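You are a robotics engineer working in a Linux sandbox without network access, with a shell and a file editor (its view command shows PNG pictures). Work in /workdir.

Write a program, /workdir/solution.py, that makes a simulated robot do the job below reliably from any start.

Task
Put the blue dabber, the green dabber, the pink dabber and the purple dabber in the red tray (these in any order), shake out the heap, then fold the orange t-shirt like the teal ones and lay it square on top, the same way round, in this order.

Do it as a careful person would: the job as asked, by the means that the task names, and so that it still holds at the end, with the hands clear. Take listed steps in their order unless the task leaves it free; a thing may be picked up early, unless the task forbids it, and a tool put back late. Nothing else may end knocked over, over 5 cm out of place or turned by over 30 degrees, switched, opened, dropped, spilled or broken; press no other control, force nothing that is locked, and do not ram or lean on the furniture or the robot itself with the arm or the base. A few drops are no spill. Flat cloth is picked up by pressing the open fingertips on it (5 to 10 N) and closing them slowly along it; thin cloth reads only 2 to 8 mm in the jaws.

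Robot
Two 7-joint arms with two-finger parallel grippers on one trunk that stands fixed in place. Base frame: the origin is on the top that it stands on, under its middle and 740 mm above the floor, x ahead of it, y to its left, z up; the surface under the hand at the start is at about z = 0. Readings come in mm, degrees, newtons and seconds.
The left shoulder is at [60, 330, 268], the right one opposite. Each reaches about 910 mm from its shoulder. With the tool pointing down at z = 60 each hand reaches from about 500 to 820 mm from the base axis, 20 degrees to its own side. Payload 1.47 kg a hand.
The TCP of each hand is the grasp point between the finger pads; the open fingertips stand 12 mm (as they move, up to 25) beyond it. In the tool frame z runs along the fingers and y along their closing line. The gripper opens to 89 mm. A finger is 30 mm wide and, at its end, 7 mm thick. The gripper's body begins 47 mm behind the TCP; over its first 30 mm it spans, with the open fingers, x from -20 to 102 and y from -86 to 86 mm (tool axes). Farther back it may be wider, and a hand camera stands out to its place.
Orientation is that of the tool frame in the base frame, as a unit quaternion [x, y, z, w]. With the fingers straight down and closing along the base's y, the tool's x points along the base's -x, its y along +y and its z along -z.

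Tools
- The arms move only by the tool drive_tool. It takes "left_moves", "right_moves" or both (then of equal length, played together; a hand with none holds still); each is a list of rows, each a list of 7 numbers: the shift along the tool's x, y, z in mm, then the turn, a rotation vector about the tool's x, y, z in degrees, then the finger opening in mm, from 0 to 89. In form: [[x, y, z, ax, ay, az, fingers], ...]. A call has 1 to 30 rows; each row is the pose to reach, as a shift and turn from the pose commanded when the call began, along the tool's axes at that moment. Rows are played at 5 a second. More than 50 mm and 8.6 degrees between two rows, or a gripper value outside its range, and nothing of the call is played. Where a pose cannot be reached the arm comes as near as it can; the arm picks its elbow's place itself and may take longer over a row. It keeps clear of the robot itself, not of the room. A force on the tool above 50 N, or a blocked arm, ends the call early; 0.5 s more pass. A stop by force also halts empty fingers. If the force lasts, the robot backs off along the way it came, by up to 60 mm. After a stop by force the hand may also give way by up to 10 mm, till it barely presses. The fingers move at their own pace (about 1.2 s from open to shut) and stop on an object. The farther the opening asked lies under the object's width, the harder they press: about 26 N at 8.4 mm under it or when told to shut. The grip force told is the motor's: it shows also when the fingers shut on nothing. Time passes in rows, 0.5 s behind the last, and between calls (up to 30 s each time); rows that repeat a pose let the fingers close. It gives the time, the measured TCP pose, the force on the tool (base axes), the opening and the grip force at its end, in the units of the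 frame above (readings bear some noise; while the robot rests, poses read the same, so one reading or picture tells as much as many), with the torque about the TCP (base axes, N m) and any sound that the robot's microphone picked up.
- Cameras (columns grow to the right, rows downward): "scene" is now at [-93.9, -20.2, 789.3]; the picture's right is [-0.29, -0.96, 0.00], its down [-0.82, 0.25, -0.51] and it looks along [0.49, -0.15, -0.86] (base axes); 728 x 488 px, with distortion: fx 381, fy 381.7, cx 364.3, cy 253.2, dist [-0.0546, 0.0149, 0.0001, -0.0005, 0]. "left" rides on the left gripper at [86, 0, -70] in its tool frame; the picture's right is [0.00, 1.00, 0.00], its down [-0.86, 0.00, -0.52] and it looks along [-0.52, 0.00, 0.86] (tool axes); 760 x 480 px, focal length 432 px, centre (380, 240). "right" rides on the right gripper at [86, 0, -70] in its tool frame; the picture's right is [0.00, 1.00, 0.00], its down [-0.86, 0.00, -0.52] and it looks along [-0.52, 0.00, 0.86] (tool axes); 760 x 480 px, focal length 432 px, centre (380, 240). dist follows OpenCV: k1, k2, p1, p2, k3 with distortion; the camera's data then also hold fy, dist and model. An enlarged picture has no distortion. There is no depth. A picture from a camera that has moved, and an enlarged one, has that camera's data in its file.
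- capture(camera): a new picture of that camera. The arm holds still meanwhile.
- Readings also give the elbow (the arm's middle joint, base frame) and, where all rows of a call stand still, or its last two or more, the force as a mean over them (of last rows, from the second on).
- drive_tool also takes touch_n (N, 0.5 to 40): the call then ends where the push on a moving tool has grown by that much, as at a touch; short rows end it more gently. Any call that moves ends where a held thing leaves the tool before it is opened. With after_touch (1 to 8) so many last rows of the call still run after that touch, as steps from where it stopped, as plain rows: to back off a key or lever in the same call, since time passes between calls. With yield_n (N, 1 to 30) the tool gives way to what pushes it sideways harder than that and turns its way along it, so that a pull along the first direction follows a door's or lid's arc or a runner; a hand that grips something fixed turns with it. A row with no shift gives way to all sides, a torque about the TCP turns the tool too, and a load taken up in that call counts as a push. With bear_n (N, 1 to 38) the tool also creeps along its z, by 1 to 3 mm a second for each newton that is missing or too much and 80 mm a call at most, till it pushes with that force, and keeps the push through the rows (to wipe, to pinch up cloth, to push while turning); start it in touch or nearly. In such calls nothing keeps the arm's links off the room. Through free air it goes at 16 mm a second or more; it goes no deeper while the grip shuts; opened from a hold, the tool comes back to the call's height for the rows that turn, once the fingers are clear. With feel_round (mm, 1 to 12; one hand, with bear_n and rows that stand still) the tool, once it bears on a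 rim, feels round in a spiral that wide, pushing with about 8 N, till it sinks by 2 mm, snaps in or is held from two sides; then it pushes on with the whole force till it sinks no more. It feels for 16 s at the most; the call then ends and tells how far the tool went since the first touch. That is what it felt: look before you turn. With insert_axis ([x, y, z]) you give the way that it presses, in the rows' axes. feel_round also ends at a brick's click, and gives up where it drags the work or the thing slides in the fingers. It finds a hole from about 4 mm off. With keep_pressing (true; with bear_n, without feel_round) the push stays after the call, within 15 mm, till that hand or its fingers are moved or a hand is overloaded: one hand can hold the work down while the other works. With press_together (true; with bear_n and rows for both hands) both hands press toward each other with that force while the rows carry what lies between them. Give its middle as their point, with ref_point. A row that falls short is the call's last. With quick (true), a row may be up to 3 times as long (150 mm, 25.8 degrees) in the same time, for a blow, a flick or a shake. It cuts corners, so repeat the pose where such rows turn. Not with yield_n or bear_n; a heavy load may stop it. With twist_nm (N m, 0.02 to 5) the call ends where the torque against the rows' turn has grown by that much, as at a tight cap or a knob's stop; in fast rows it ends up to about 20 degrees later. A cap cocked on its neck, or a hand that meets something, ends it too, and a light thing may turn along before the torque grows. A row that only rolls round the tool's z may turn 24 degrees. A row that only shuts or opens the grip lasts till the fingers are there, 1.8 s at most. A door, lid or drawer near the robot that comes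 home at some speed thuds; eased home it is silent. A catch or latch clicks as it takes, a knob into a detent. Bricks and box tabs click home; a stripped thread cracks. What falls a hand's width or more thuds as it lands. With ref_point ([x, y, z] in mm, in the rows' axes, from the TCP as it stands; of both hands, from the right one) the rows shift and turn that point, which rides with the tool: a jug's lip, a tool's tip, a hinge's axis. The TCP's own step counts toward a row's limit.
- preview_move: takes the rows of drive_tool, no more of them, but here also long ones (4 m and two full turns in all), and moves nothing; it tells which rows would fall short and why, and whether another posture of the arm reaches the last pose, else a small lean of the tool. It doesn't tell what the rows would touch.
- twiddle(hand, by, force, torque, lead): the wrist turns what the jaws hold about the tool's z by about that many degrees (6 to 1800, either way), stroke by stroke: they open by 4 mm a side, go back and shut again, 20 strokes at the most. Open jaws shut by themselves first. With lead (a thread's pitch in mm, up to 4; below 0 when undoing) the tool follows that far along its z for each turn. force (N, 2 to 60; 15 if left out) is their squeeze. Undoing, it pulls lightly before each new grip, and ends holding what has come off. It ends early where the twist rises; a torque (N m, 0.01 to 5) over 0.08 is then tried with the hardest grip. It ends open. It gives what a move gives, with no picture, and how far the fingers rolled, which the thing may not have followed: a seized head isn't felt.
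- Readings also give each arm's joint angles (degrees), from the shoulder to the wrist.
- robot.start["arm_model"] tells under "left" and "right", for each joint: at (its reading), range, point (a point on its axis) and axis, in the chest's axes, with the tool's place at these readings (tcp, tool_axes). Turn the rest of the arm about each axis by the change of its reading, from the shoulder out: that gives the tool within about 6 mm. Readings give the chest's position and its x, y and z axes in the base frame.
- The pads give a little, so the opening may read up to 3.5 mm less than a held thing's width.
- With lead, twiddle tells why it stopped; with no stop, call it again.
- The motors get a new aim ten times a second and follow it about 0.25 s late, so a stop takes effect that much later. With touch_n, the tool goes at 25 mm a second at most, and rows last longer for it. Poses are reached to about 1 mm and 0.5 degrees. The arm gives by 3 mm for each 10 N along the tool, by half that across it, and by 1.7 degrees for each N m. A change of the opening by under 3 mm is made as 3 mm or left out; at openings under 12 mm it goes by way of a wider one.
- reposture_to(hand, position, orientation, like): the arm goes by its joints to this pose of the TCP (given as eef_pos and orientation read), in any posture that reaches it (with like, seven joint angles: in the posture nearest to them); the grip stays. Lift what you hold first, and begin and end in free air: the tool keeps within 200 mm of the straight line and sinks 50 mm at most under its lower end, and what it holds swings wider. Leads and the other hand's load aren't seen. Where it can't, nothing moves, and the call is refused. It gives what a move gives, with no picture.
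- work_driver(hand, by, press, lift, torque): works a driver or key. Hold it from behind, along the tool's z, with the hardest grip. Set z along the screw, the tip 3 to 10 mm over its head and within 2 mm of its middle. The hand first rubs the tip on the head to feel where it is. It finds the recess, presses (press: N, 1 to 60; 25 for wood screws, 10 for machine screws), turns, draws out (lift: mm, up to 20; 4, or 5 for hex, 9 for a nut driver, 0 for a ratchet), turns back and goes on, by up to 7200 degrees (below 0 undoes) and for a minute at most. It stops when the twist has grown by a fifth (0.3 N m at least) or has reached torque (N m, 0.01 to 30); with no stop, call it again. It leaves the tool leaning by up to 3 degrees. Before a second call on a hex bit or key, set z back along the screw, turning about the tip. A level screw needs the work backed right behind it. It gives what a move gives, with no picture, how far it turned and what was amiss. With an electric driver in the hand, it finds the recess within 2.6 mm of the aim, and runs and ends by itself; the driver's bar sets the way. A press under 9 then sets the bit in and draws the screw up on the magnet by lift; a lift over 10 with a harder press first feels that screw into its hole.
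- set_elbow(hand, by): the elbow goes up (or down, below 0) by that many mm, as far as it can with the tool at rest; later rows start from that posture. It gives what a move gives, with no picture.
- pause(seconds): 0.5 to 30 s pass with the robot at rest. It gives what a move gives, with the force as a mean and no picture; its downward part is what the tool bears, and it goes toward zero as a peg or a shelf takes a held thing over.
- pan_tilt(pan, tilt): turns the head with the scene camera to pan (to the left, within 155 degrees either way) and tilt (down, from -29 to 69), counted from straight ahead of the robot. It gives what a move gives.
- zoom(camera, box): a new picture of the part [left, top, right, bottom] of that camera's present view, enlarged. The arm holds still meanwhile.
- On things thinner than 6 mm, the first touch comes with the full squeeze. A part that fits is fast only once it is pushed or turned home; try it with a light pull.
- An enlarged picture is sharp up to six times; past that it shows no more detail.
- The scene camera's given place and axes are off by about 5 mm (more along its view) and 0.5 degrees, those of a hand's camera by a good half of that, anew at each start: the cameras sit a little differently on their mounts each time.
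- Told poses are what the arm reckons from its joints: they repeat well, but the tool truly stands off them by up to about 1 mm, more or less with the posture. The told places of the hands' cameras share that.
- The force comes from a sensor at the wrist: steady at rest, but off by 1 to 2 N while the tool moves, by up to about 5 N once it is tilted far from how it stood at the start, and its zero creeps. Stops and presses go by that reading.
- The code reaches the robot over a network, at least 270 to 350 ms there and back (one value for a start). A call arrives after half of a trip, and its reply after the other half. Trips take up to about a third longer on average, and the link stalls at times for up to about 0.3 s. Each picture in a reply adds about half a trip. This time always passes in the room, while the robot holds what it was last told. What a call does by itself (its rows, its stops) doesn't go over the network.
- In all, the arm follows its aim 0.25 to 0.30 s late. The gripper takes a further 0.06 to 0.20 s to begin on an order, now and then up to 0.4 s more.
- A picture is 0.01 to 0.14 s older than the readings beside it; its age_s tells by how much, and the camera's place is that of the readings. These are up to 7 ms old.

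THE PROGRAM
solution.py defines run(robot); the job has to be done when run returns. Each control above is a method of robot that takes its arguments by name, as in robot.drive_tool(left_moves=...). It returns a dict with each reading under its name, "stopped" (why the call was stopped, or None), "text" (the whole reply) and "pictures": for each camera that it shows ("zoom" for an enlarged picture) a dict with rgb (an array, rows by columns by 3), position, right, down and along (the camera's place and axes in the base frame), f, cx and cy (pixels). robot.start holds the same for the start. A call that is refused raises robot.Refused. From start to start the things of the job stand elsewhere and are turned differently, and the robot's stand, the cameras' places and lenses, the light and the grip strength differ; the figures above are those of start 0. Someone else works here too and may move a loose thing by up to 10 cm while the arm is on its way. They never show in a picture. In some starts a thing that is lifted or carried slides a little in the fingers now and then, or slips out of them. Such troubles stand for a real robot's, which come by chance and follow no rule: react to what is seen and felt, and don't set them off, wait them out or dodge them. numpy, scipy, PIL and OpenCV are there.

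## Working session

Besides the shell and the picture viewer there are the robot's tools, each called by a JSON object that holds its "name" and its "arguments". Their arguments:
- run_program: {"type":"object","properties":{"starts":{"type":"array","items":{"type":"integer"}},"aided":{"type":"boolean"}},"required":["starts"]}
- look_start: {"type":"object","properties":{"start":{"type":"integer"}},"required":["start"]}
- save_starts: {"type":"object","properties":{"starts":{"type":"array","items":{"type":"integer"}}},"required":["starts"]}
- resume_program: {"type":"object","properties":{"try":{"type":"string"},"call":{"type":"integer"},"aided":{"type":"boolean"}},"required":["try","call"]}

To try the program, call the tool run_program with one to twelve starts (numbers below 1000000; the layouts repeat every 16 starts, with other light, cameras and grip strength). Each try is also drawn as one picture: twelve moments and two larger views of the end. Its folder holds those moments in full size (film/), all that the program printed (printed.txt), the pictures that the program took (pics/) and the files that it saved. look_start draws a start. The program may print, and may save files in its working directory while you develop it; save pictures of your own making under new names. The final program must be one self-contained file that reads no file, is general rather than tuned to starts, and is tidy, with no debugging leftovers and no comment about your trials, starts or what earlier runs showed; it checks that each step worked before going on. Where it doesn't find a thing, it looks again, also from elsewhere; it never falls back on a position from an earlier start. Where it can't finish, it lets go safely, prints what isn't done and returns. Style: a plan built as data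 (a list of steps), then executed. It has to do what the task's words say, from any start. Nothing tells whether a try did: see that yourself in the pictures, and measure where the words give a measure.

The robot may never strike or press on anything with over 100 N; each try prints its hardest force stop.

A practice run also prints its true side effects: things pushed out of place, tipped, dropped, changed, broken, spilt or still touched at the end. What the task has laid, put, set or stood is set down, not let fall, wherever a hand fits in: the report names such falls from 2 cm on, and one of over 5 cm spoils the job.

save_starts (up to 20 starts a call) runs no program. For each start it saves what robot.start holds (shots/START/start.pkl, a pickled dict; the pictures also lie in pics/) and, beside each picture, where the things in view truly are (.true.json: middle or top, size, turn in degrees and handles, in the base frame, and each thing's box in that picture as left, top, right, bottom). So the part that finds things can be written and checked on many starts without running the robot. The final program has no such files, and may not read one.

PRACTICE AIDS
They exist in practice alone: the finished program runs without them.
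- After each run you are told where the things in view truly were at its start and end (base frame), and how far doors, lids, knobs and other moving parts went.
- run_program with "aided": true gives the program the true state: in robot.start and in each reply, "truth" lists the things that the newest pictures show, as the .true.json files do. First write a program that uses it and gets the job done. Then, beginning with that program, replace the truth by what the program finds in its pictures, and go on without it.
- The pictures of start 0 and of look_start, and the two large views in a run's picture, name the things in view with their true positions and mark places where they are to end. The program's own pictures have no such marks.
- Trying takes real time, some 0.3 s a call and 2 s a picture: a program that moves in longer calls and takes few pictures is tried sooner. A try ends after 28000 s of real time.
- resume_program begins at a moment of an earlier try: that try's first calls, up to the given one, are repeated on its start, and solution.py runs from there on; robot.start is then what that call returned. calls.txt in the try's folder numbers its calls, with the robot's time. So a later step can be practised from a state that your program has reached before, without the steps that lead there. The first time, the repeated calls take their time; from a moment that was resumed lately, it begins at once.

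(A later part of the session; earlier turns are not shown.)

```bash
cd /workdir; cat src/8_fold.py src/9_plan.py; cat dev/hooks.py dev/t3.py dev/t4.py
```

```text
# ------------------------------------------------------------------------------------------- folding

TABLE_PACKET_SIZE = FOLDED_SIZE - [12, 0]
STRIP_BITE, PACKET_BITE = 26.0, 42.0
CARRY_Z = 280.0


def see_flat_shirt(job, folded=()):
    cloth = see_shirt(job)
    shirt = flat_shirt(cloth, job.heading, folded)
    if not shirt:
        draw("bad", cloth.map, cloth.mask)  #DEV
        raise Disorder("the shirt does not lie straight and flat")
    job.heading = shirt.heading
    return cloth, shirt


def fold_side(job, side, folded):
    """Folds one side in with its sleeve: one hand takes it near the hem, the other at the sleeve.

    The first fold keeps its distance from the collar, less what it rolls outward later; the second keeps its
    distance from the first.
    """
    arms = job.arms
    cloth, shirt = see_flat_shirt(job, folded)
    outward = shirt.heading + 90 * side
    local = shirt.local(cloth.points)
    collar = np.percentile(local[local[:, 0] > local[:, 0].max() - 26, 1], [1, 99]).mean()
    grips, creases = {}, {}
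    for hand, along, bite, rolls_out in (("left", 50, 22, 8), ("right", SHIRT_LENGTH - 108, 30, 4)):
        middle = shirt.world([along, 0])
        out = cloth.edge(middle, outward) - bite
        grips[hand] = Grip(middle + out * unit(outward), outward, 180 + shirt.heading, 36)
        if not grips[hand].make_room(job, outward + 180, out - STRIP_WIDTH / 2 - 15):
            raise Disorder("there is no room for the fingers beside the shirt")
        if folded:
            aside = STRIP_WIDTH / 2 - cloth.edge(middle, outward + 180, 40)
        else:
            aside = side * collar * along / SHIRT_LENGTH - rolls_out
        creases[hand] = STRIP_WIDTH / 2 - 1.5 + np.clip(aside, -12, 12)
    draw("side", cloth.map, cloth.mask, [], [g.xy for g in grips.values()]); note("creases", creases)  #DEV
    pinch(job, cloth, grips, z=5, thickness=1.5)

    def poses(turn, rise, opening=0, further=0):
        """The flap turned over by an angle."""
        result = {}
        for hand, grip in grips.items():
            along, across = shirt.local(grip.xy)
            flap = side * across - creases[hand]
            across = creases[hand] + 4 + (flap - 4) * np.cos(turn) - further
            result[hand] = Pose(shirt.world([along, side * across]), rise + 0.8 * flap * np.sin(turn), grip.yaw, opening)
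        return result

    arms.move(*[poses(turn, 3 + 3 * turn) for turn in np.linspace(0, np.pi, 9)[1:]])
    check_hold(arms)
    arms.move(*[poses(np.pi, 14, 20, 6)] * 3)
    arms.move(poses(np.pi, 16, 20, 34), poses(np.pi, 70, 20, 42), shift=15)


def fold_in_half(job):
    """Takes the strip by its hem and lays that over the sleeves, which stay where they are."""
    arms = job.arms
    cloth, strip = see_flat_shirt(job, (1, -1))
    back, bite = strip.heading + 180, STRIP_BITE
    lower, upper = ([side * cloth.edge(strip.world([along, 0]), strip.heading + 90 * side, 20) for side in (1, -1)]
                    for along in (50, SHIRT_LENGTH - 90))
    top = np.percentile(strip.local(cloth.points)[:, 0], 99.8)
    grips = {}
    for (hand, side), border in zip(SIDE.items(), lower):
        start = strip.world([100, border - 28 * side])
        grips[hand] = Grip(start + (cloth.edge(start, back) - bite) * unit(back), back - 20 * side, back + 70 * side, bite + 16)
    draw("half", cloth.map, cloth.mask, [], [g.xy for g in grips.values()])  #DEV
    hems = {hand: strip.local(grip.xy)[0] - bite for hand, grip in grips.items()}
    pinch(job, cloth, grips, z=6)

    def poses(share, z, opening=0, further=0):
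        result = {}
        for hand, grip in grips.items():
            along = strip.local(grip.xy)[0]
            way = np.array([top + hems[hand] - 2 * along, np.mean(upper) - np.mean(lower)])
            result[hand] = Pose(grip.xy + (share * way + [further, 0]) @ strip.axes(), z,
                                grip.yaw + 35 * share * SIDE[hand], opening)
        return result

    arms.move(*[poses((1 - np.cos(t)) / 2, 3 + 25 * t / np.pi + 135 * np.sin(t)) for t in np.linspace(0, np.pi, 15)[1:]])
    check_hold(arms)
    arms.move(*[poses(1, 28, 26, 8)] * 3, poses(1, 28, 26, 42), poses(1, 80, 26, 48), shift=15)


def measure_packet(cloth, heading, size):
    """The box of the folded shirt, if it is square and about that size, and nothing sticks out at its sides."""
    packet = bounding_box(cloth.points, heading, 0.1)
    filled = len(cloth.points) / packet.size.prod()
    sides = np.array([[cloth.edge(packet.world([along, 0]), packet.heading + turn, 2) for along in range(-80, 81, 10)]
                      for turn in (90, -90)])
    sticks_out = (sides.max(1) - np.median(sides, 1)).max()
    note("packet", packet.origin, round(packet.heading, 1), packet.size, "out", round(sticks_out), "filled", round(100 * filled))  #DEV
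    draw("packet", cloth.map, cloth.mask, [packet.corners()])  #DEV
    if np.abs(packet.size - size).max() > 23 or filled < 0.87 or sticks_out > 15:
        raise Disorder("the shirt is not folded neatly")
    return packet


def lift_packet(job):
    """Pinches the packet at its fold and lifts it till it hangs with its front toward the robot.

    Gives the place between the hands, and how far each hand is from the middle line.
    """
    arms = job.arms
    cloth = see_shirt(job, 10)
    packet = measure_packet(cloth, job.heading, TABLE_PACKET_SIZE)
    back = packet.heading + 180
    grips = {}
    for hand, side in SIDE.items():
        start = packet.world([0, side * (packet.size[1] / 2 - 30)])
        grips[hand] = Grip(start + (cloth.edge(start, back) - PACKET_BITE) * unit(back), back, back + 90 * side,
                           PACKET_BITE + 20, dip=7)
    pinch(job, cloth, grips, z=16, force=9, thickness=4)
    arms.move(*[{hand: replace(grip, xy=grip.xy - ahead * unit(back)).pose(z, 0) for hand, grip in grips.items()}
                for ahead, z in ((5, 40), (50, 110), (110, 190), (120, CARRY_Z))])
    check_hold(arms)
    left, right = (arms.tip(hand)[:2] for hand in HANDS)
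    job.eyes.zoom((left + right) / 2 - 170, (left + right) / 2 + 170, 120)  #DEV
    return Frame((left + right) / 2, packet.heading), norm(left - right) / 2


def lay_on_pile(job):
    """Carries the hanging packet to the pile's near end and drapes it on from there, which turns it front up."""
    arms = job.arms
    survey_things(job)
    lifted, spread = lift_packet(job)
    first, last, low = -FOLDED_SIZE[0] / 2 - 19, FOLDED_SIZE[0] / 2 - PACKET_BITE + 2, PILE_HEIGHT + 17

    def poses(place, along, z, opening=0, trail=0):
        """Both hands across a place, the fingers trailing by an angle, each wrist rolled no further than it can."""
        result = {}
        for hand, side in SIDE.items():
            xy, yaw = place.world([along, side * (spread + 3)]), place.heading + 180 + 90 * side
            lean = max(arms.lean_vector(hand, at_height(xy, z)) @ unit(place.heading), 0)
            xy -= 0.6 * lean * unit(place.heading)      # the cloth has further to go round fingers that lean forward
            yaw += np.clip(roll(hand, xy, yaw), -165, 165) - roll(hand, xy, yaw)
            crossed = xy[1] * side < 0
            result[hand] = Pose(xy, z + opening / 2 * np.sin(np.radians(lean)), yaw, opening,
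                                tilt=crossed * trail * unit(bearing(hand, xy) - 90 * side))
        return result

    for _ in range(3):
        pile = job.pile
        way = [poses(Frame(lifted.origin + k * (pile.world([first, 0]) - lifted.origin),
                           lifted.heading + k * (pile.heading - lifted.heading)), 0, CARRY_Z, trail=15 * k)
               for k in np.linspace(0, 1, 7)]
        arms.move(*way[1:])
        check_hold(arms)
        if not pile_has_moved(job):
            break
        arms.move(*way[-2::-1])
        find_pile(job)
    else:
        raise Setback("the pile does not stay in place")
    arms.move(poses(pile, first, 254 - PACKET_BITE, trail=15), poses(pile, -32, 150, trail=10), poses(pile, last - 20, low + 20),
              poses(pile, last, low), shift=25)
    job.eyes.zoom(pile.origin - 170, pile.origin + 170, 50)  #DEV
    wide = PACKET_BITE + 10
    arms.move(*[poses(pile, last - 6 + opening / 2, low, opening) for opening in (20, 35, wide, wide)])
    arms.move(*[poses(pile, last + wide + further, z, wide) for further, z in ((-20, low + 12), (12, low + 15), (18, HOVER))],
              shift=15)


def look_down(job, xy, z):
    """A map of a place from the nearer hand's camera, which is turned to look straight down on it."""
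    arms = job.arms
    hand, other = sorted(HANDS, key=lambda hand: norm(xy - SHOULDER[hand]))
    arms.park([other])
    toward = bearing(hand, xy)
    above = Pose(Frame(xy, toward).world([20, -29]), 290, toward + 340, 89, lean=-31)
    arms.travel(hand, above)
    arms.move({hand: above})
    return Map(job.eyes.hand(hand), z, xy - 190, xy + 190)


def find_collar(cloth, packet):
    """How far the arch of the collar is from the packet's middle line, or None if it does not show."""
    shade = cv2.GaussianBlur(np.log(cloth.map.rgb[..., 2] + 10.0), (0, 0), 0.8)
    lines = np.minimum(cv2.morphologyEx(shade, cv2.MORPH_BLACKHAT, disc(4)), 0.2) * morph(cloth.mask, cv2.MORPH_ERODE, 3)
    lines = cv2.GaussianBlur(lines, (0, 0), 4)
    arch = unit(np.arange(-75, 76, 5)).T * [58, 48]
    middles = np.array(list(product(range(-124, -89, 2), range(-40, 41, 2))))
    scores = cloth.map.sample(lines, packet.world(middles[:, None] + arch)).mean(1)
    note("collar", middles[np.argmax(scores)], round(scores.max() / np.median(lines[cloth.mask]), 2))  #DEV
    return middles[np.argmax(scores), 1] if scores.max() > 1.4 * np.median(lines[cloth.mask]) else None


def check_pile(job):
    """The shirt has to lie even with the pile's edges, its collar in the middle of the same end as theirs."""
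    pile = job.pile
    cloth = Cloth(look_down(job, pile.origin, PILE_HEIGHT + 12))
    draw("pile", cloth.map, None, [pile.corners()])  #DEV
    job.arms.park()
    job.eyes.zoom(pile.origin - 150, pile.origin + 150, 50); report(job)  #DEV
    packet = measure_packet(cloth, pile.heading, FOLDED_SIZE)
    collar = find_collar(cloth, packet)
    note("final", pile.local(packet.corners()) - pile.local(pile.corners()), "collar", collar)  #DEV
    job.n = getattr(job, "n", 0) + 1  #DEV
    if job.n <= FORCED: raise Disorder("forced")  #DEV
    if collar is None or abs(collar) > 21:
        raise Disorder("the collar does not show in the middle")
    if np.abs(pile.local(packet.corners()) - pile.local(pile.corners())).max() > 23:
        raise Disorder("the shirt does not lie square on the pile")


# ------------------------------------------------------------------------------------------ the plan

@dataclass
class Step:
    name: str
    action: Callable
    arguments: tuple = ()
    tries: int = 4          # in a row
    back_to: str = None     # where to take up the job if they do not help


SHAKE = "shake out the heap and lay the shirt flat"
FRESH_STARTS = 3        # times that each step may send the job back
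UNREADABLE = (ValueError, IndexError, cv2.error)        # raised by measuring a picture that lacks the thing
PLAN = [
    Step("look round", survey_room),
    Step("calibrate the scene camera", calibrate_scene_camera),
    *[Step(f"put the {colour} dabber in the red tray", stow_dabber, (colour,), 6) for colour in DABBERS],
    Step("see that all dabbers are in the tray", check_dabbers),
    Step(SHAKE, shake_out, (), 8),
    Step("fold in the left side", fold_side, (1, ()), 3, SHAKE),
    Step("fold in the right side", fold_side, (-1, (1,)), 3, SHAKE),
    Step("fold the shirt in half", fold_in_half, (), 3, SHAKE),
    Step("lay it on the teal pile", lay_on_pile, (), 3, SHAKE),
    Step("see that it lies square on the pile", check_pile, (), 2, SHAKE),
    Step("see that the dabbers are still in the tray", check_dabbers),
]


def set_down(job):
    """Brings what the hands hold down to the table: cloth is drawn out along the free lane."""
    arms = job.arms
    full = holding(arms)
    if any(arms.width(hand) > 14 for hand in full):
        arms.move({hand: arms.pose(hand, z=LYING_GRIP_Z) for hand in full}, touch_n=3)
    elif any(arms.tip(hand)[2] > 40 for hand in full):
        arms.move({hand: arms.pose(hand, z=max(arms.tip(hand)[2], CARRY_Z)) for hand in HANDS}, within=60)
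        arms.park([hand for hand in HANDS if hand not in full])
        tips = np.array([arms.tip(hand)[:2] for hand in full])
        held = Frame(tips.mean(0), wrap(heading_of(tips[0] - tips[1]) - 90) if len(full) == 2 else 0)
        lane = free_middle(job)

        def poses(ahead, turned, z):
            place = Frame(lane + [ahead, 0], turned * held.heading)
            return {hand: Pose(place.world(held.local(xy)), z, arms.pose(hand).yaw + place.heading - held.heading)
                    for hand, xy in zip(full, tips)}

        arms.move(poses(0, 1, 500), poses(0, 0.5, 500), poses(0, 0, 500), poses(150, 0, 460), poses(-150, 0, 100),
                  poses(-150, 0, 25))


def open_hands(job):
    arms = job.arms
    arms.move(*[{hand: arms.pose(hand, opening=min(max(arms.width(hand) + 14, 30), 60)) for hand in HANDS}] * 4)


def let_go(job):
    """Sets down what is held, opens the hands and takes them away; each part is tried even if another fails."""
    for part in (set_down, open_hands, lambda job: job.arms.park()):
        try:
            part(job)
        except (Setback, job.arms.robot.Refused) as trouble:
            print(f"while letting go: {trouble}")


def attempt(job, step):
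    """Tries a step till it has worked, letting go after each setback. Tells whether it did."""
    for _ in range(step.tries):
        try:
            note("STEP", step.name)  #DEV
            step.action(job, *step.arguments)
            return True
        except (Setback, job.arms.robot.Refused, *UNREADABLE) as trouble:
            print(f"{step.name}: {trouble}")
            note("SETBACK", trouble, "" if isinstance(trouble, Setback) else traceback.format_exc())  #DEV
            let_go(job)
            if isinstance(trouble, Disorder):
                break
    return False


def execute(job, plan):
    names = [step.name for step in plan]
    index, sent_back = 0, []
    while index < len(plan):
        step = plan[index]
        if attempt(job, step):
            index += 1
        elif step.back_to and sent_back.count(index) < FRESH_STARTS:
            sent_back.append(index)
            index = names.index(step.back_to)
        else:
            print("Not done: " + "; ".join(names[index:]))
            return
    print("Done.")


def run(robot):
    execute(Job(robot), PLAN)


# ---- development hooks
import os, time, pickle, traceback
np.set_printoptions(suppress=True, precision=1, linewidth=220)
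T0 = time.time()
LOG = open("log.txt", "w")
START = int(os.getcwd().split("start")[-1].split("_")[0])
def note(*x):
    print("   ", " ".join(" ".join(str(v) for v in x).split()), file=LOG, flush=True)
COUNT = [0]
def draw(name, m, mask=None, lines=(), dots=(), text=""):
    im = np.ascontiguousarray(m.rgb[..., ::-1])
    if mask is not None:
        cs, _ = cv2.findContours(mask.astype(np.uint8), cv2.RETR_LIST, cv2.CHAIN_APPROX_NONE)
        cv2.drawContours(im, cs, -1, (0, 160, 0), 1)
    for l in lines:
        cv2.polylines(im, [np.round((m.high - np.array(l))[:, ::-1]).astype(np.int32)], True, (255, 0, 0), 1)
    for d in dots:
        cv2.circle(im, tuple(int(v) for v in (m.high - d)[::-1]), 4, (255, 0, 255), -1)
    cv2.putText(im, text, (3, im.shape[0] - 8), 0, 0.6, (0, 0, 0), 2)
    COUNT[0] += 1
    cv2.imwrite(f"d{COUNT[0]:02d}_{name}.png", im)
def keep(name, obj):
    COUNT[0] += 1
    pickle.dump(obj, open(f"k{COUNT[0]:02d}_{name}.pkl", "wb"))
class Spy:
    def __init__(self, robot):
        self.r, self.start, self.Refused, self.n = robot, robot.start, robot.Refused, 0
        self.truth = robot.start.get("truth")
        self.seen = None
    def __getattr__(self, name):
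        def call(**kw):
            self.n += 1
            try:
                r = getattr(self.r, name)(**kw)
            except self.Refused as e:
                print(f"#{self.n} {name} REFUSED {e}", file=LOG, flush=True); raise
            who = [f.name for f in traceback.extract_stack()[:-1] if f.name not in ("move", "play", "<genexpr>", "travel")][-1]
            s = f"#{self.n} {name[:5]} {who}"
            if "left_eef_pos" in r:
                s += f" t={r['time']:.0f}/{time.time() - T0:.0f}"
                for h in HANDS:
                    if h + "_moves" in kw or kw.get("hand") == h:
                        q = r[h + "_joint angles"]
                        s += f" |{h[0]} {np.round(r[h + '_eef_pos']).astype(int).tolist()} w{r[h + '_gripper_width']} F{np.round(r[h + '_contact_force']).astype(int).tolist()} e{np.round(r[h + '_elbow'][:2]).astype(int).tolist()} j{q[2]:.0f},{q[6]:.0f}".replace(", ", ",")
                s += " " + " / ".join(l[:190] for l in r["text"].split("\n") if not l.startswith(("time", "left_", "right_", "chest", "head pan", "left joints allow", "right joints allow", "hardest press", "stops so far")) and "as much as was asked" not in l)
                if r["stopped"] and "as much as" in r["stopped"]: s += " touch"
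            if name not in ("zoom", "capture"): print(s, file=LOG, flush=True)
            if r.get("truth"):
                self.truth = r["truth"]
                for t in r["truth"]:
                    if "orange" in t["name"] and name == "zoom":
                        s = f"truth {np.array(t['own_corners'], int).tolist()} neck {t['neck']} open {t['lies_open']} top {t['top_z']} mid {t['centre']} corners {np.array(t['corners'], int)[:, :2].tolist()}"
                        if s != self.seen: note(s)
                        self.seen = s
            return r
        return call

ROUNDS = 8
FRESH_STARTS = 1
FORCED = 1
def report(job):
    for t in job.arms.robot.truth or []:
        if "orange" in t["name"]: note("T", job.pile.local(np.array(t["corners"])[:, :2]).round(), "neck", job.pile.local(t["neck"][:2]).round(), t["neck"][2], "own", job.pile.local(np.array(t["own_corners"])[:, :2]).round(), t["top_z"])
def run(robot):
    robot = Spy(robot)
    job = Job(robot)
    for s in PLAN[7:]: s.tries = 2
    for s in PLAN[:2]: attempt(job, s)
    keep("fix", (job.eyes.fix, job.far_edge))
    execute(job, PLAN[2:])
    job.eyes.zoom(job.pile.origin - 150, job.pile.origin + 150, 50); report(job)

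FORCED = 0
# own fault injection: (function, nth move in it, hand, share of the waypoints before the hand lets go)
FAULTS = {
 0: [("stow_dabber", 1, "right", .5)],
 1: [("stow_dabber", 6, "right", 1), ("fold_side", 1, "right", .5)],
 2: [("shake", 1, "left", .5)],
 3: [("shake", 2, "right", .5)],
 4: [("lay_on_pile", 1, "right", .5)],
 5: [("stow_dabber", 11, "right", .5), ("fold_in_half", 1, "left", .5)],
 8: [("lay_on_pile", 2, "left", .25)],
 9: [("lay_by_hem", 2, "left", .67)],
 10: [("stow_dabber", 16, "right", 1), ("lift_packet", 1, "left", .75)],
}.get(START % 16, [])
SEEN = {}
plain_move = Arms.move
def move(self, *way, **kw):
    who = [f.name for f in traceback.extract_stack()[:-1] if f.name not in ("carry",)][-1]
    SEEN[who] = SEEN.get(who, 0) + 1
    for name, n, hand, share in FAULTS:
        if (name, n) == (who, SEEN[who]):
            k = max(int(round(len(way) * share)), 1)
            plain_move(self, *way[:k], **kw)
            o = self.aim[hand][6]
            note("FAULT", name, hand)
            plain_move(self, *[{hand: self.pose(hand, opening=35)}] * 5)
            plain_move(self, *[{hand: self.pose(hand, opening=o)}] * 4)
            return plain_move(self, *way[k:], **kw) if way[k:] else False
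    return plain_move(self, *way, **kw)
Arms.move = move
def report(job):
    for t in job.arms.robot.truth or []:
        if "orange" in t["name"]: note("T", job.pile.local(np.array(t["corners"])[:, :2]).round(), "neck", job.pile.local(t["neck"][:2]).round(), t["neck"][2], "own", job.pile.local(np.array(t["own_corners"])[:, :2]).round(), t["top_z"])
def run(robot):
    robot = Spy(robot)
    job = Job(robot)
    for s in PLAN[:2]: attempt(job, s)
    keep("fix", (job.eyes.fix, job.far_edge))
    execute(job, PLAN[2:])
```

```bash
cd /workdir; ls runs | tail -40; cat dev/tab.sh dev/lg.sh; dev/tab.sh 033
```

```text
032_start96
032_start97
032_start98
032_start99
033_start160000
033_start271841
033_start314162
033_start400003
033_start45610
033_start512004
033_start600005
033_start712006
033_start7885
033_start800007
033_start900008
033_start990009
034_start112
034_start113
034_start116
034_start117
034_start118
034_start119
034_start120
034_start121
034_start123
034_start124
034_start126
034_start127
035_start128
035_start129
035_start130
035_start131
035_start132
035_start133
035_start134
035_start136
035_start137
035_start138
035_start139
035_start141
#!/bin/bash
cd /workdir/runs; for d in $1*; do python3 - $d <<'EOF'
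import sys,re
d=sys.argv[1]; L=open(d+'/log.txt').read().split('\n')
w=lambda l: '/'.join(re.findall(r' w([\d.]+)',l))
n=lambda s: ' '.join(str(round(float(x))) for x in re.findall(r'-?\d+\.?\d*',s))
for i in [k for k,l in enumerate(L) if 'lift_packet' in l]:
    p0=[l for l in L[:i] if l.startswith('    packet')][-1]
    rest=L[i:i+40]
    g=lambda s:([l for l in rest if l.startswith('    '+s)] or [''])[0]
    sz=lambda x: n(re.findall(r'\[([^\]]*)\]',x)[1]) if x else ''
    print(d[9:].ljust(7),w(L[i-1]),w(L[i]),'|',sz(p0),'>',sz(g('packet')),g('packet')[-2:],'|',n(g('final')),'| neck',n(g('T ').split('neck')[-1].split('own')[0]),'top',g('T ')[-4:-2])
EOF
done
#!/bin/bash
# lg.sh run pattern : compact log lines
for d in /workdir/runs/$1_start*; do echo "== ${d##*/}: $(grep -E "^    ($2)" $d/log.txt | sed 's/np.float64//g; s/Frame(origin=array//; s/Box(origin=array//; s/\(\.[0-9]\)[0-9]*/\1/g; s/^ *//' | cut -c1-${3:-200} | tr '\n' ';')"; done
160000  7.2/7.2 6.7/6.5 | 224 185 > 228 195 95 | -6 17 -5 10 1 4 0 11 71 16 | neck  top 
314162  8.1/8.4 7.2/7.2 | 224 187 > 225 190 95 | -6 -1 -1 0 -2 -1 -6 -2 62 -10 | neck  top 
400003  7.2/8.4 6.8/7.6 | 223 188 > 222 197 92 | -12 15 -5 -4 12 -11 4 7 64 -6 | neck  top 
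45610   8.4/7.7 7.7/7.3 | 218 177 > 219 186 94 | -3 5 7 -8 18 -5 8 8 77 -3 | neck  top 
512004  6.4/6.4 5.6/5.2 | 229 198 > 220 202 94 | -16 7 -6 -6 5 -18 -4 -5 65 -11 | neck  top 
600005  8.1/7.1 7.6/6.9 | 219 191 > 221 195 96 | 7 2 16 11 8 5 0 -4 77 -2 | neck  top 
712006  5.6/6.9 4.3/5.6 | 226 185 > 227 219 89 |  | neck  top 
7885    6.7/7.2 6.1/6.7 | 226 181 > 229 198 92 | 3 4 4 8 0 -1 0 -5 72 0 | neck  top 
990009  7.9/7.2 6.8/7.2 | 218 184 > 224 199 92 | -5 3 0 -6 8 -16 3 -7 71 -5 | neck  top 
```

```bash
cd /workdir; for d in runs/*035*; do echo $d; cat $d/printed.txt | cut -c1-150 | head -20; ls $d | tr '\n' ' '; echo; done
```

```text
runs/035_start128
put the blue dabber in the red tray: the blue dabber slipped out of the fingers
Done.
calls.txt d02_corners.png d03_hem.png d04_side.png d05_side.png d06_half.png d07_packet.png d08_pile.png d09_packet.png film film.png k01_fix.pkl log.txt pics printed.txt solution.py 
runs/035_start129
put the green dabber in the red tray: the green dabber slipped out of the fingers
fold in the right side: the shirt does not lie straight and flat
Done.
calls.txt d02_corners.png d03_hem.png d04_side.png d05_bad.png d06_corners.png d07_hem.png d08_corners.png d09_hem.png d10_hem.png d11_side.png d12_side.png d13_half.png d14_packet.png d15_pile.png d16_packet.png film film.png k01_fix.pkl log.txt pics printed.txt solution.py 
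runs/035_start130
shake out the heap and lay the shirt flat: the fingers do not hold the cloth
fold the shirt in half: a hand fell short of its pose
fold the shirt in half: the shirt does not lie straight and flat
shake out the heap and lay the shirt flat: the shirt does not come to lie flat
shake out the heap and lay the shirt flat: the shirt does not come to lie flat
Done.
calls.txt d02_corners.png d03_corners.png d04_hem.png d05_side.png d06_side.png d07_half.png d08_bad.png d09_corners.png d10_corners.png d11_corners.png d12_corners.png d13_hem.png d14_hem.png d15_hem.png d16_hem.png d17_hem.png d18_last.png d19_hem.png d20_hem.png d21_hem.png d22_hem.png d23_hem.png d24_hem.png d25_corners.png d26_corners.png d27_corners.png d28_last.png d29_hem.png d30_hem.png d31_side.png d32_side.png d33_half.png d34_packet.png d35_pile.png d36_packet.png film film.png k01_fix.pkl log.txt pics printed.txt solution.py 
runs/035_start131
shake out the heap and lay the shirt flat: the fingers do not hold the cloth
fold the shirt in half: the shirt does not lie straight and flat
shake out the heap and lay the shirt flat: the shirt does not come to lie flat
fold in the right side: the shirt does not lie straight and flat
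shake out the heap and lay the shirt flat: the shirt does not come to lie flat
shake out the heap and lay the shirt flat: the shirt does not come to lie flat
fold the shirt in half: stopped in row 12 (right hand): the arm was blocked (upper arm on something outside); the commanded pose is now the measured o
fold the shirt in half: stopped in row 12 (right hand): the arm was blocked (upper arm on something outside); the commanded pose is now the measured o
fold the shirt in half: stopped in row 11 (right hand): the arm was blocked (upper arm on something outside); the commanded pose is now the measured o
while letting go: stopped in row 4 (right hand): the arm was blocked (upper arm on something outside); the commanded pose is now the measured one
shake out the heap and lay the shirt flat: the shirt does not come to lie flat
shake out the heap and lay the shirt flat: the shirt does not come to lie flat
fold the shirt in half: stopped in row 12 (right hand): the arm was blocked (upper arm on something outside); the commanded pose is now the measured o
fold the shirt in half: stopped in row 11 (right hand): the arm was blocked (upper arm on something outside); the commanded pose is now the measured o
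fold the shirt in half: stopped in row 12 (right hand): the arm was blocked (upper arm on something outside); the commanded pose is now the measured o
shake out the heap and lay the shirt flat: the shirt does not come to lie flat
shake out the heap and lay the shirt flat: the shirt does not come to lie flat
shake out the heap and lay the shirt flat: the shirt does not come to lie flat
shake out the heap and lay the shirt flat: the shirt does not come to lie flat
Done.
calls.txt d02_corners.png d03_hem.png d04_corners.png d05_corners.png d06_hem.png d07_hem.png d08_side.png d09_side.png d100_corners.png d101_last.png d102_corners.png d103_corners.png d104_corners.png d105_corners.png d106_corners.png d107_corners.png d108_corners.png d109_corners.png d10_bad.png d110_hem.png d111_last.png d112_corners.png d113_corners.png d114_hem.png d115_corners.png d116_hem.png d117_hem.png d118_hem.png d119_hem.png d11_corners.png d120_corners.png d121_last.png d122_corners.png d123_hem.png d124_side.png d125_side.png d126_half.png d127_packet.png d128_pile.png d129_packet.png d12_corners.png d13_corners.png d14_corners.png d15_hem.png d16_hem.png d17_corners.png d18_corners.png d19_hem.png d20_last.png d21_corners.png d22_corners.png d23_hem.png d24_hem.png d25_side.png d26_bad.png d27_corners.png d28_hem.png d29_corners.png d30_corners.png d31_corners.png d32_corners.png d33_corners.png d34_hem.png d35_hem.png d36_last.png d37_hem.png d38_corners.png d39_corners.png d40_corners.png d41_corners.png d42_corners.png d43_corners.png d44_corners.png d45_hem.png d46_last.png d47_hem.png d48_side.png d49_side.png d50_half.png d51_half.png d52_half.png d53_corners.png d54_corners.png d55_corners.png d56_hem.png d57_hem.png d58_hem.png d59_corners.png d60_corners.png d61_corners.png d62_last.png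 d63_corners.png d64_corners.png d65_corners.png d66_corners.png d67_corners.png d68_corners.png d69_hem.png d70_corners.png d71_hem.png d72_last.png d73_hem.png d74_corners.png d75_corners.png d76_hem.png d77_side.png d78_side.png d79_half.png d80_half.png d81_half.png d82_corners.png d83_corners.png d84_corners.png d85_corners.png d86_hem.png d87_hem.png d88_hem.png d89_hem.png d90_hem.png d91_last.png d92_hem.png d93_hem.png d94_hem.png d95_hem.png d96_hem.png d97_hem.png d98_hem.png d99_hem.png film film.png k01_fix.pkl log.txt pics printed.txt solution.py 
runs/035_start132
lay it on the teal pile: the fingers do not hold the cloth
lay it on the teal pile: the shirt is not folded neatly
Done.
calls.txt d02_corners.png d03_hem.png d04_side.png d05_side.png d06_half.png d07_packet.png d08_packet.png d09_corners.png d10_corners.png d11_corners.png d12_corners.png d13_corners.png d14_corners.png d15_corners.png d16_hem.png d17_side.png d18_side.png d19_half.png d20_packet.png d21_pile.png d22_packet.png film film.png k01_fix.pkl log.txt pics printed.txt solution.py 
runs/035_start133
put the pink dabber in the red tray: the pink dabber slipped out of the fingers
put the pink dabber in the red tray: the pink dabber is nowhere to be seen
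put the pink dabber in the red tray: the pink dabber is nowhere to be seen
put the pink dabber in the red tray: the pink dabber is nowhere to be seen
put the pink dabber in the red tray: the pink dabber is nowhere to be seen
put the pink dabber in the red tray: the pink dabber is nowhere to be seen
Not done: put the pink dabber in the red tray; put the purple dabber in the red tray; see that all dabbers are in the tray; shake out the heap and lay
calls.txt film film.png k01_fix.pkl log.txt pics printed.txt solution.py 
runs/035_start134
see that it lies square on the pile: the shirt does not lie square on the pile
fold the shirt in half: stopped in row 11 (right hand): the arm was blocked (upper arm on something outside); the commanded pose is now the measured o
fold the shirt in half: stopped in row 11 (right hand): the arm was blocked (upper arm on something outside); the commanded pose is now the measured o
while letting go: stopped in row 3 (right hand): the arm was blocked (upper arm on something outside); the commanded pose is now the measured one
fold the shirt in half: stopped in row 11 (right hand): the arm was blocked (upper arm on something outside); the commanded pose is now the measured o
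shake out the heap and lay the shirt flat: stopped in row 3 (right hand): the held thing left the tool; the commanded pose is now the measured one
shake out the heap and lay the shirt flat: the shirt does not come to lie flat
shake out the heap and lay the shirt flat: the shirt does not come to lie flat
shake out the heap and lay the shirt flat: the shirt does not come to lie flat
shake out the heap and lay the shirt flat: the shirt does not come to lie flat
shake out the heap and lay the shirt flat: the shirt does not come to lie flat
fold the shirt in half: stopped in row 12 (right hand): the arm was blocked (upper arm on something outside); the commanded pose is now the measured o
while letting go: stopped in row 3 (right hand): the arm was blocked (upper arm on something outside); the commanded pose is now the measured one
fold the shirt in half: stopped in row 11 (right hand): the arm was blocked (upper arm on something outside); the commanded pose is now the measured o
while letting go: stopped in row 4 (right hand): the arm was blocked (upper arm on something outside); the commanded pose is now the measured one
fold the shirt in half: stopped in row 11 (right hand): the arm was blocked (upper arm on something outside); the commanded pose is now the measured o
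see that it lies square on the pile: the shirt does not lie square on the pile
shake out the heap and lay the shirt flat: the shirt does not come to lie flat
shake out the heap and lay the shirt flat: the shirt does not come to lie flat
shake out the heap and lay the shirt flat: the shirt does not come to lie flat
calls.txt d02_corners.png d03_hem.png d04_side.png d05_side.png d06_half.png d07_packet.png d08_pile.png d09_packet.png d100_hem.png d101_hem.png d102_hem.png d103_hem.png d104_hem.png d105_last.png d106_hem.png d107_hem.png d108_hem.png d109_hem.png d10_corners.png d110_hem.png d111_hem.png d112_hem.png d113_hem.png d114_corners.png d115_last.png d116_corners.png d117_hem.png d118_hem.png d119_hem.png d11_corners.png d120_hem.png d121_hem.png d122_hem.png d123_corners.png d124_corners.png d125_last.png d126_corners.png d127_corners.png d128_corners.png d129_corners.png d12_corners.png d130_corners.png d13_hem.png d14_hem.png d15_side.png d16_side.png d17_half.png d18_half.png d19_half.png d20_corners.png d21_corners.png d22_corners.png d23_corners.png d24_corners.png d25_corners.png d26_corners.png d27_corners.png d28_corners.png d29_corners.png d30_corners.png d31_hem.png d32_hem.png d33_hem.png d34_last.png d35_hem.png d36_hem.png d37_hem.png d38_hem.png d39_hem.png d40_hem.png d41_hem.png d42_corners.png d43_corners.png d44_last.png d45_corners.png d46_corners.png d47_corners.png d48_hem.png d49_hem.png d50_hem.png d51_hem.png d52_hem.png d53_hem.png d54_last.png d55_hem.png d56_hem.png d57_corners.png d58_corners.png d59_corners.png d60_hem.png d61_hem.png d62_hem.png d63_corners.png d64_last.png d65_corners.png d66_corners.png d67_corners.png d68_hem.png d69_corners.png d70_corners.png d71_hem.png d72_corners.png d73_corners.png d74_last.png d75_hem.png d76_side.png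 d77_side.png d78_half.png d79_half.png d80_half.png d81_corners.png d82_corners.png d83_corners.png d84_corners.png d85_corners.png d86_hem.png d87_corners.png d88_corners.png d89_hem.png d90_side.png d91_side.png d92_half.png d93_packet.png d94_pile.png d95_packet.png d96_corners.png d97_corners.png d98_hem.png d99_hem.png film film.png k01_fix.pkl log.txt pics printed.txt solution.py 
runs/035_start136
fold in the right side: the shirt does not lie straight and flat
see that it lies square on the pile: the shirt is not folded neatly
Done.
calls.txt d02_corners.png d03_hem.png d04_side.png d05_bad.png d06_corners.png d07_hem.png d08_corners.png d09_hem.png d10_side.png d11_side.png d12_half.png d13_packet.png d14_pile.png d15_packet.png d16_corners.png d17_corners.png d18_corners.png d19_corners.png d20_corners.png d21_corners.png d22_corners.png d23_corners.png d24_hem.png d25_side.png d26_side.png d27_half.png d28_packet.png d29_pile.png d30_packet.png film film.png k01_fix.pkl log.txt pics printed.txt solution.py 
runs/035_start137
shake out the heap and lay the shirt flat: the fingers do not hold the cloth
shake out the heap and lay the shirt flat: the shirt does not come to lie flat
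shake out the heap and lay the shirt flat: a hand fell short of its pose
fold the shirt in half: the shirt does not lie straight and flat
shake out the heap and lay the shirt flat: the shirt does not come to lie flat
shake out the heap and lay the shirt flat: the shirt does not come to lie flat
fold in the right side: the shirt does not lie straight and flat
Done.
calls.txt d02_corners.png d03_hem.png d04_corners.png d05_corners.png d06_hem.png d07_corners.png d08_corners.png d09_corners.png d10_corners.png d11_corners.png d12_hem.png d13_last.png d14_corners.png d15_corners.png d16_corners.png d17_hem.png d18_side.png d19_side.png d20_bad.png d21_corners.png d22_hem.png d23_corners.png d24_corners.png d25_corners.png d26_corners.png d27_corners.png d28_corners.png d29_corners.png d30_last.png d31_corners.png d32_hem.png d33_corners.png d34_hem.png d35_corners.png d36_corners.png d37_hem.png d38_corners.png d39_corners.png d40_last.png d41_hem.png d42_side.png d43_bad.png d44_corners.png d45_corners.png d46_corners.png d47_corners.png d48_corners.png d49_corners.png d50_corners.png d51_hem.png d52_hem.png d53_side.png d54_side.png d55_half.png d56_packet.png d57_pile.png d58_packet.png film film.png k01_fix.pkl log.txt pics printed.txt solution.py 
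runs/035_start138
put the purple dabber in the red tray: the purple dabber slipped out of the fingers
lay it on the teal pile: the fingers do not hold the cloth
lay it on the teal pile: the shirt is not folded neatly
Done.
calls.txt d02_corners.png d03_hem.png d04_side.png d05_side.png d06_half.png d07_packet.png d08_packet.png d09_corners.png d10_corners.png d11_corners.png d12_hem.png d13_hem.png d14_side.png d15_side.png d16_half.png d17_packet.png d18_pile.png d19_packet.png film film.png k01_fix.pkl log.txt pics printed.txt solution.py 
runs/035_start139
Done.
calls.txt d02_corners.png d03_hem.png d04_side.png d05_side.png d06_half.png d07_packet.png d08_pile.png d09_packet.png film film.png k01_fix.pkl log.txt pics printed.txt solution.py 
runs/035_start141
Done.
calls.txt d02_corners.png d03_hem.png d04_side.png d05_side.png d06_half.png d07_packet.png d08_pile.png d09_packet.png film film.png k01_fix.pkl log.txt pics printed.txt solution.py 
```

```bash
cd /workdir; cat dev/sheet.py; python3 dev/sheet.py a 6 300 $(ls runs/035_start130/d{08..31}_*.png)
```

```text
import os, sys, glob, cv2, numpy as np
# usage: sheet.py out cols width files...
out, cols, w = sys.argv[1], int(sys.argv[2]), int(sys.argv[3])
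ims = []
if os.path.exists('/workdir/pics/' + out + '.png'): os.remove('/workdir/pics/' + out + '.png')
for f in sys.argv[4:]:
    if not os.path.exists(f): continue
    im = cv2.imread(f)
    im = cv2.resize(im, (w, int(im.shape[0] * w / im.shape[1])), interpolation=cv2.INTER_AREA)
    p = f.split('/')
    lab = ([q for q in p if 'start' in q] or [''])[0].replace('_start', '/') + ' ' + p[-1][:-4]
    cv2.putText(im, lab, (3, 14), 0, 0.45, (0, 0, 0), 3); cv2.putText(im, lab, (3, 14), 0, 0.45, (255, 255, 255), 1)
    ims.append(im)
h = max(i.shape[0] for i in ims)
rows = (len(ims) + cols - 1) // cols
S = np.zeros((rows * h, cols * w, 3), np.uint8)
for k, im in enumerate(ims):
    S[(k // cols) * h:(k // cols) * h + im.shape[0], (k % cols) * w:(k % cols + 1) * w] = im
cv2.imwrite('/workdir/pics/' + out + '.png', S)
```

View /workdir/pics/a.png

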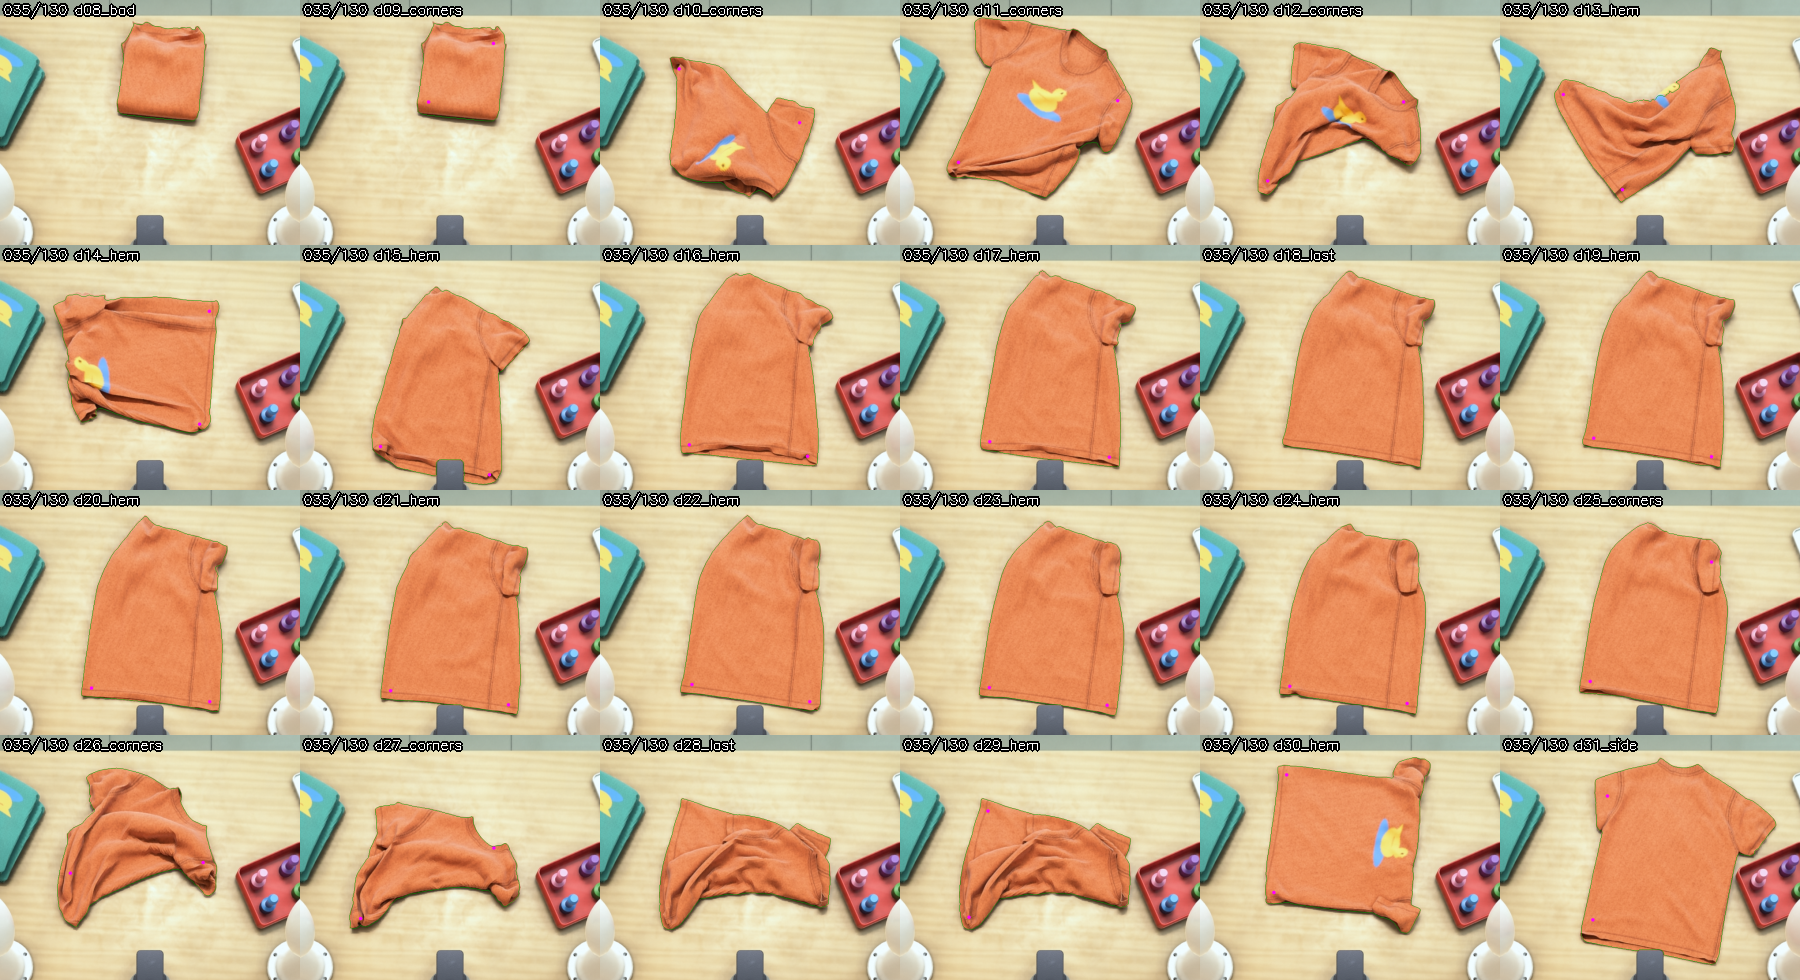

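```bash
cd /workdir; python3 dev/sheet.py a 8 235 $(ls runs/035_start131/d{02..49}_*.png)
```

```text
(no output)
```

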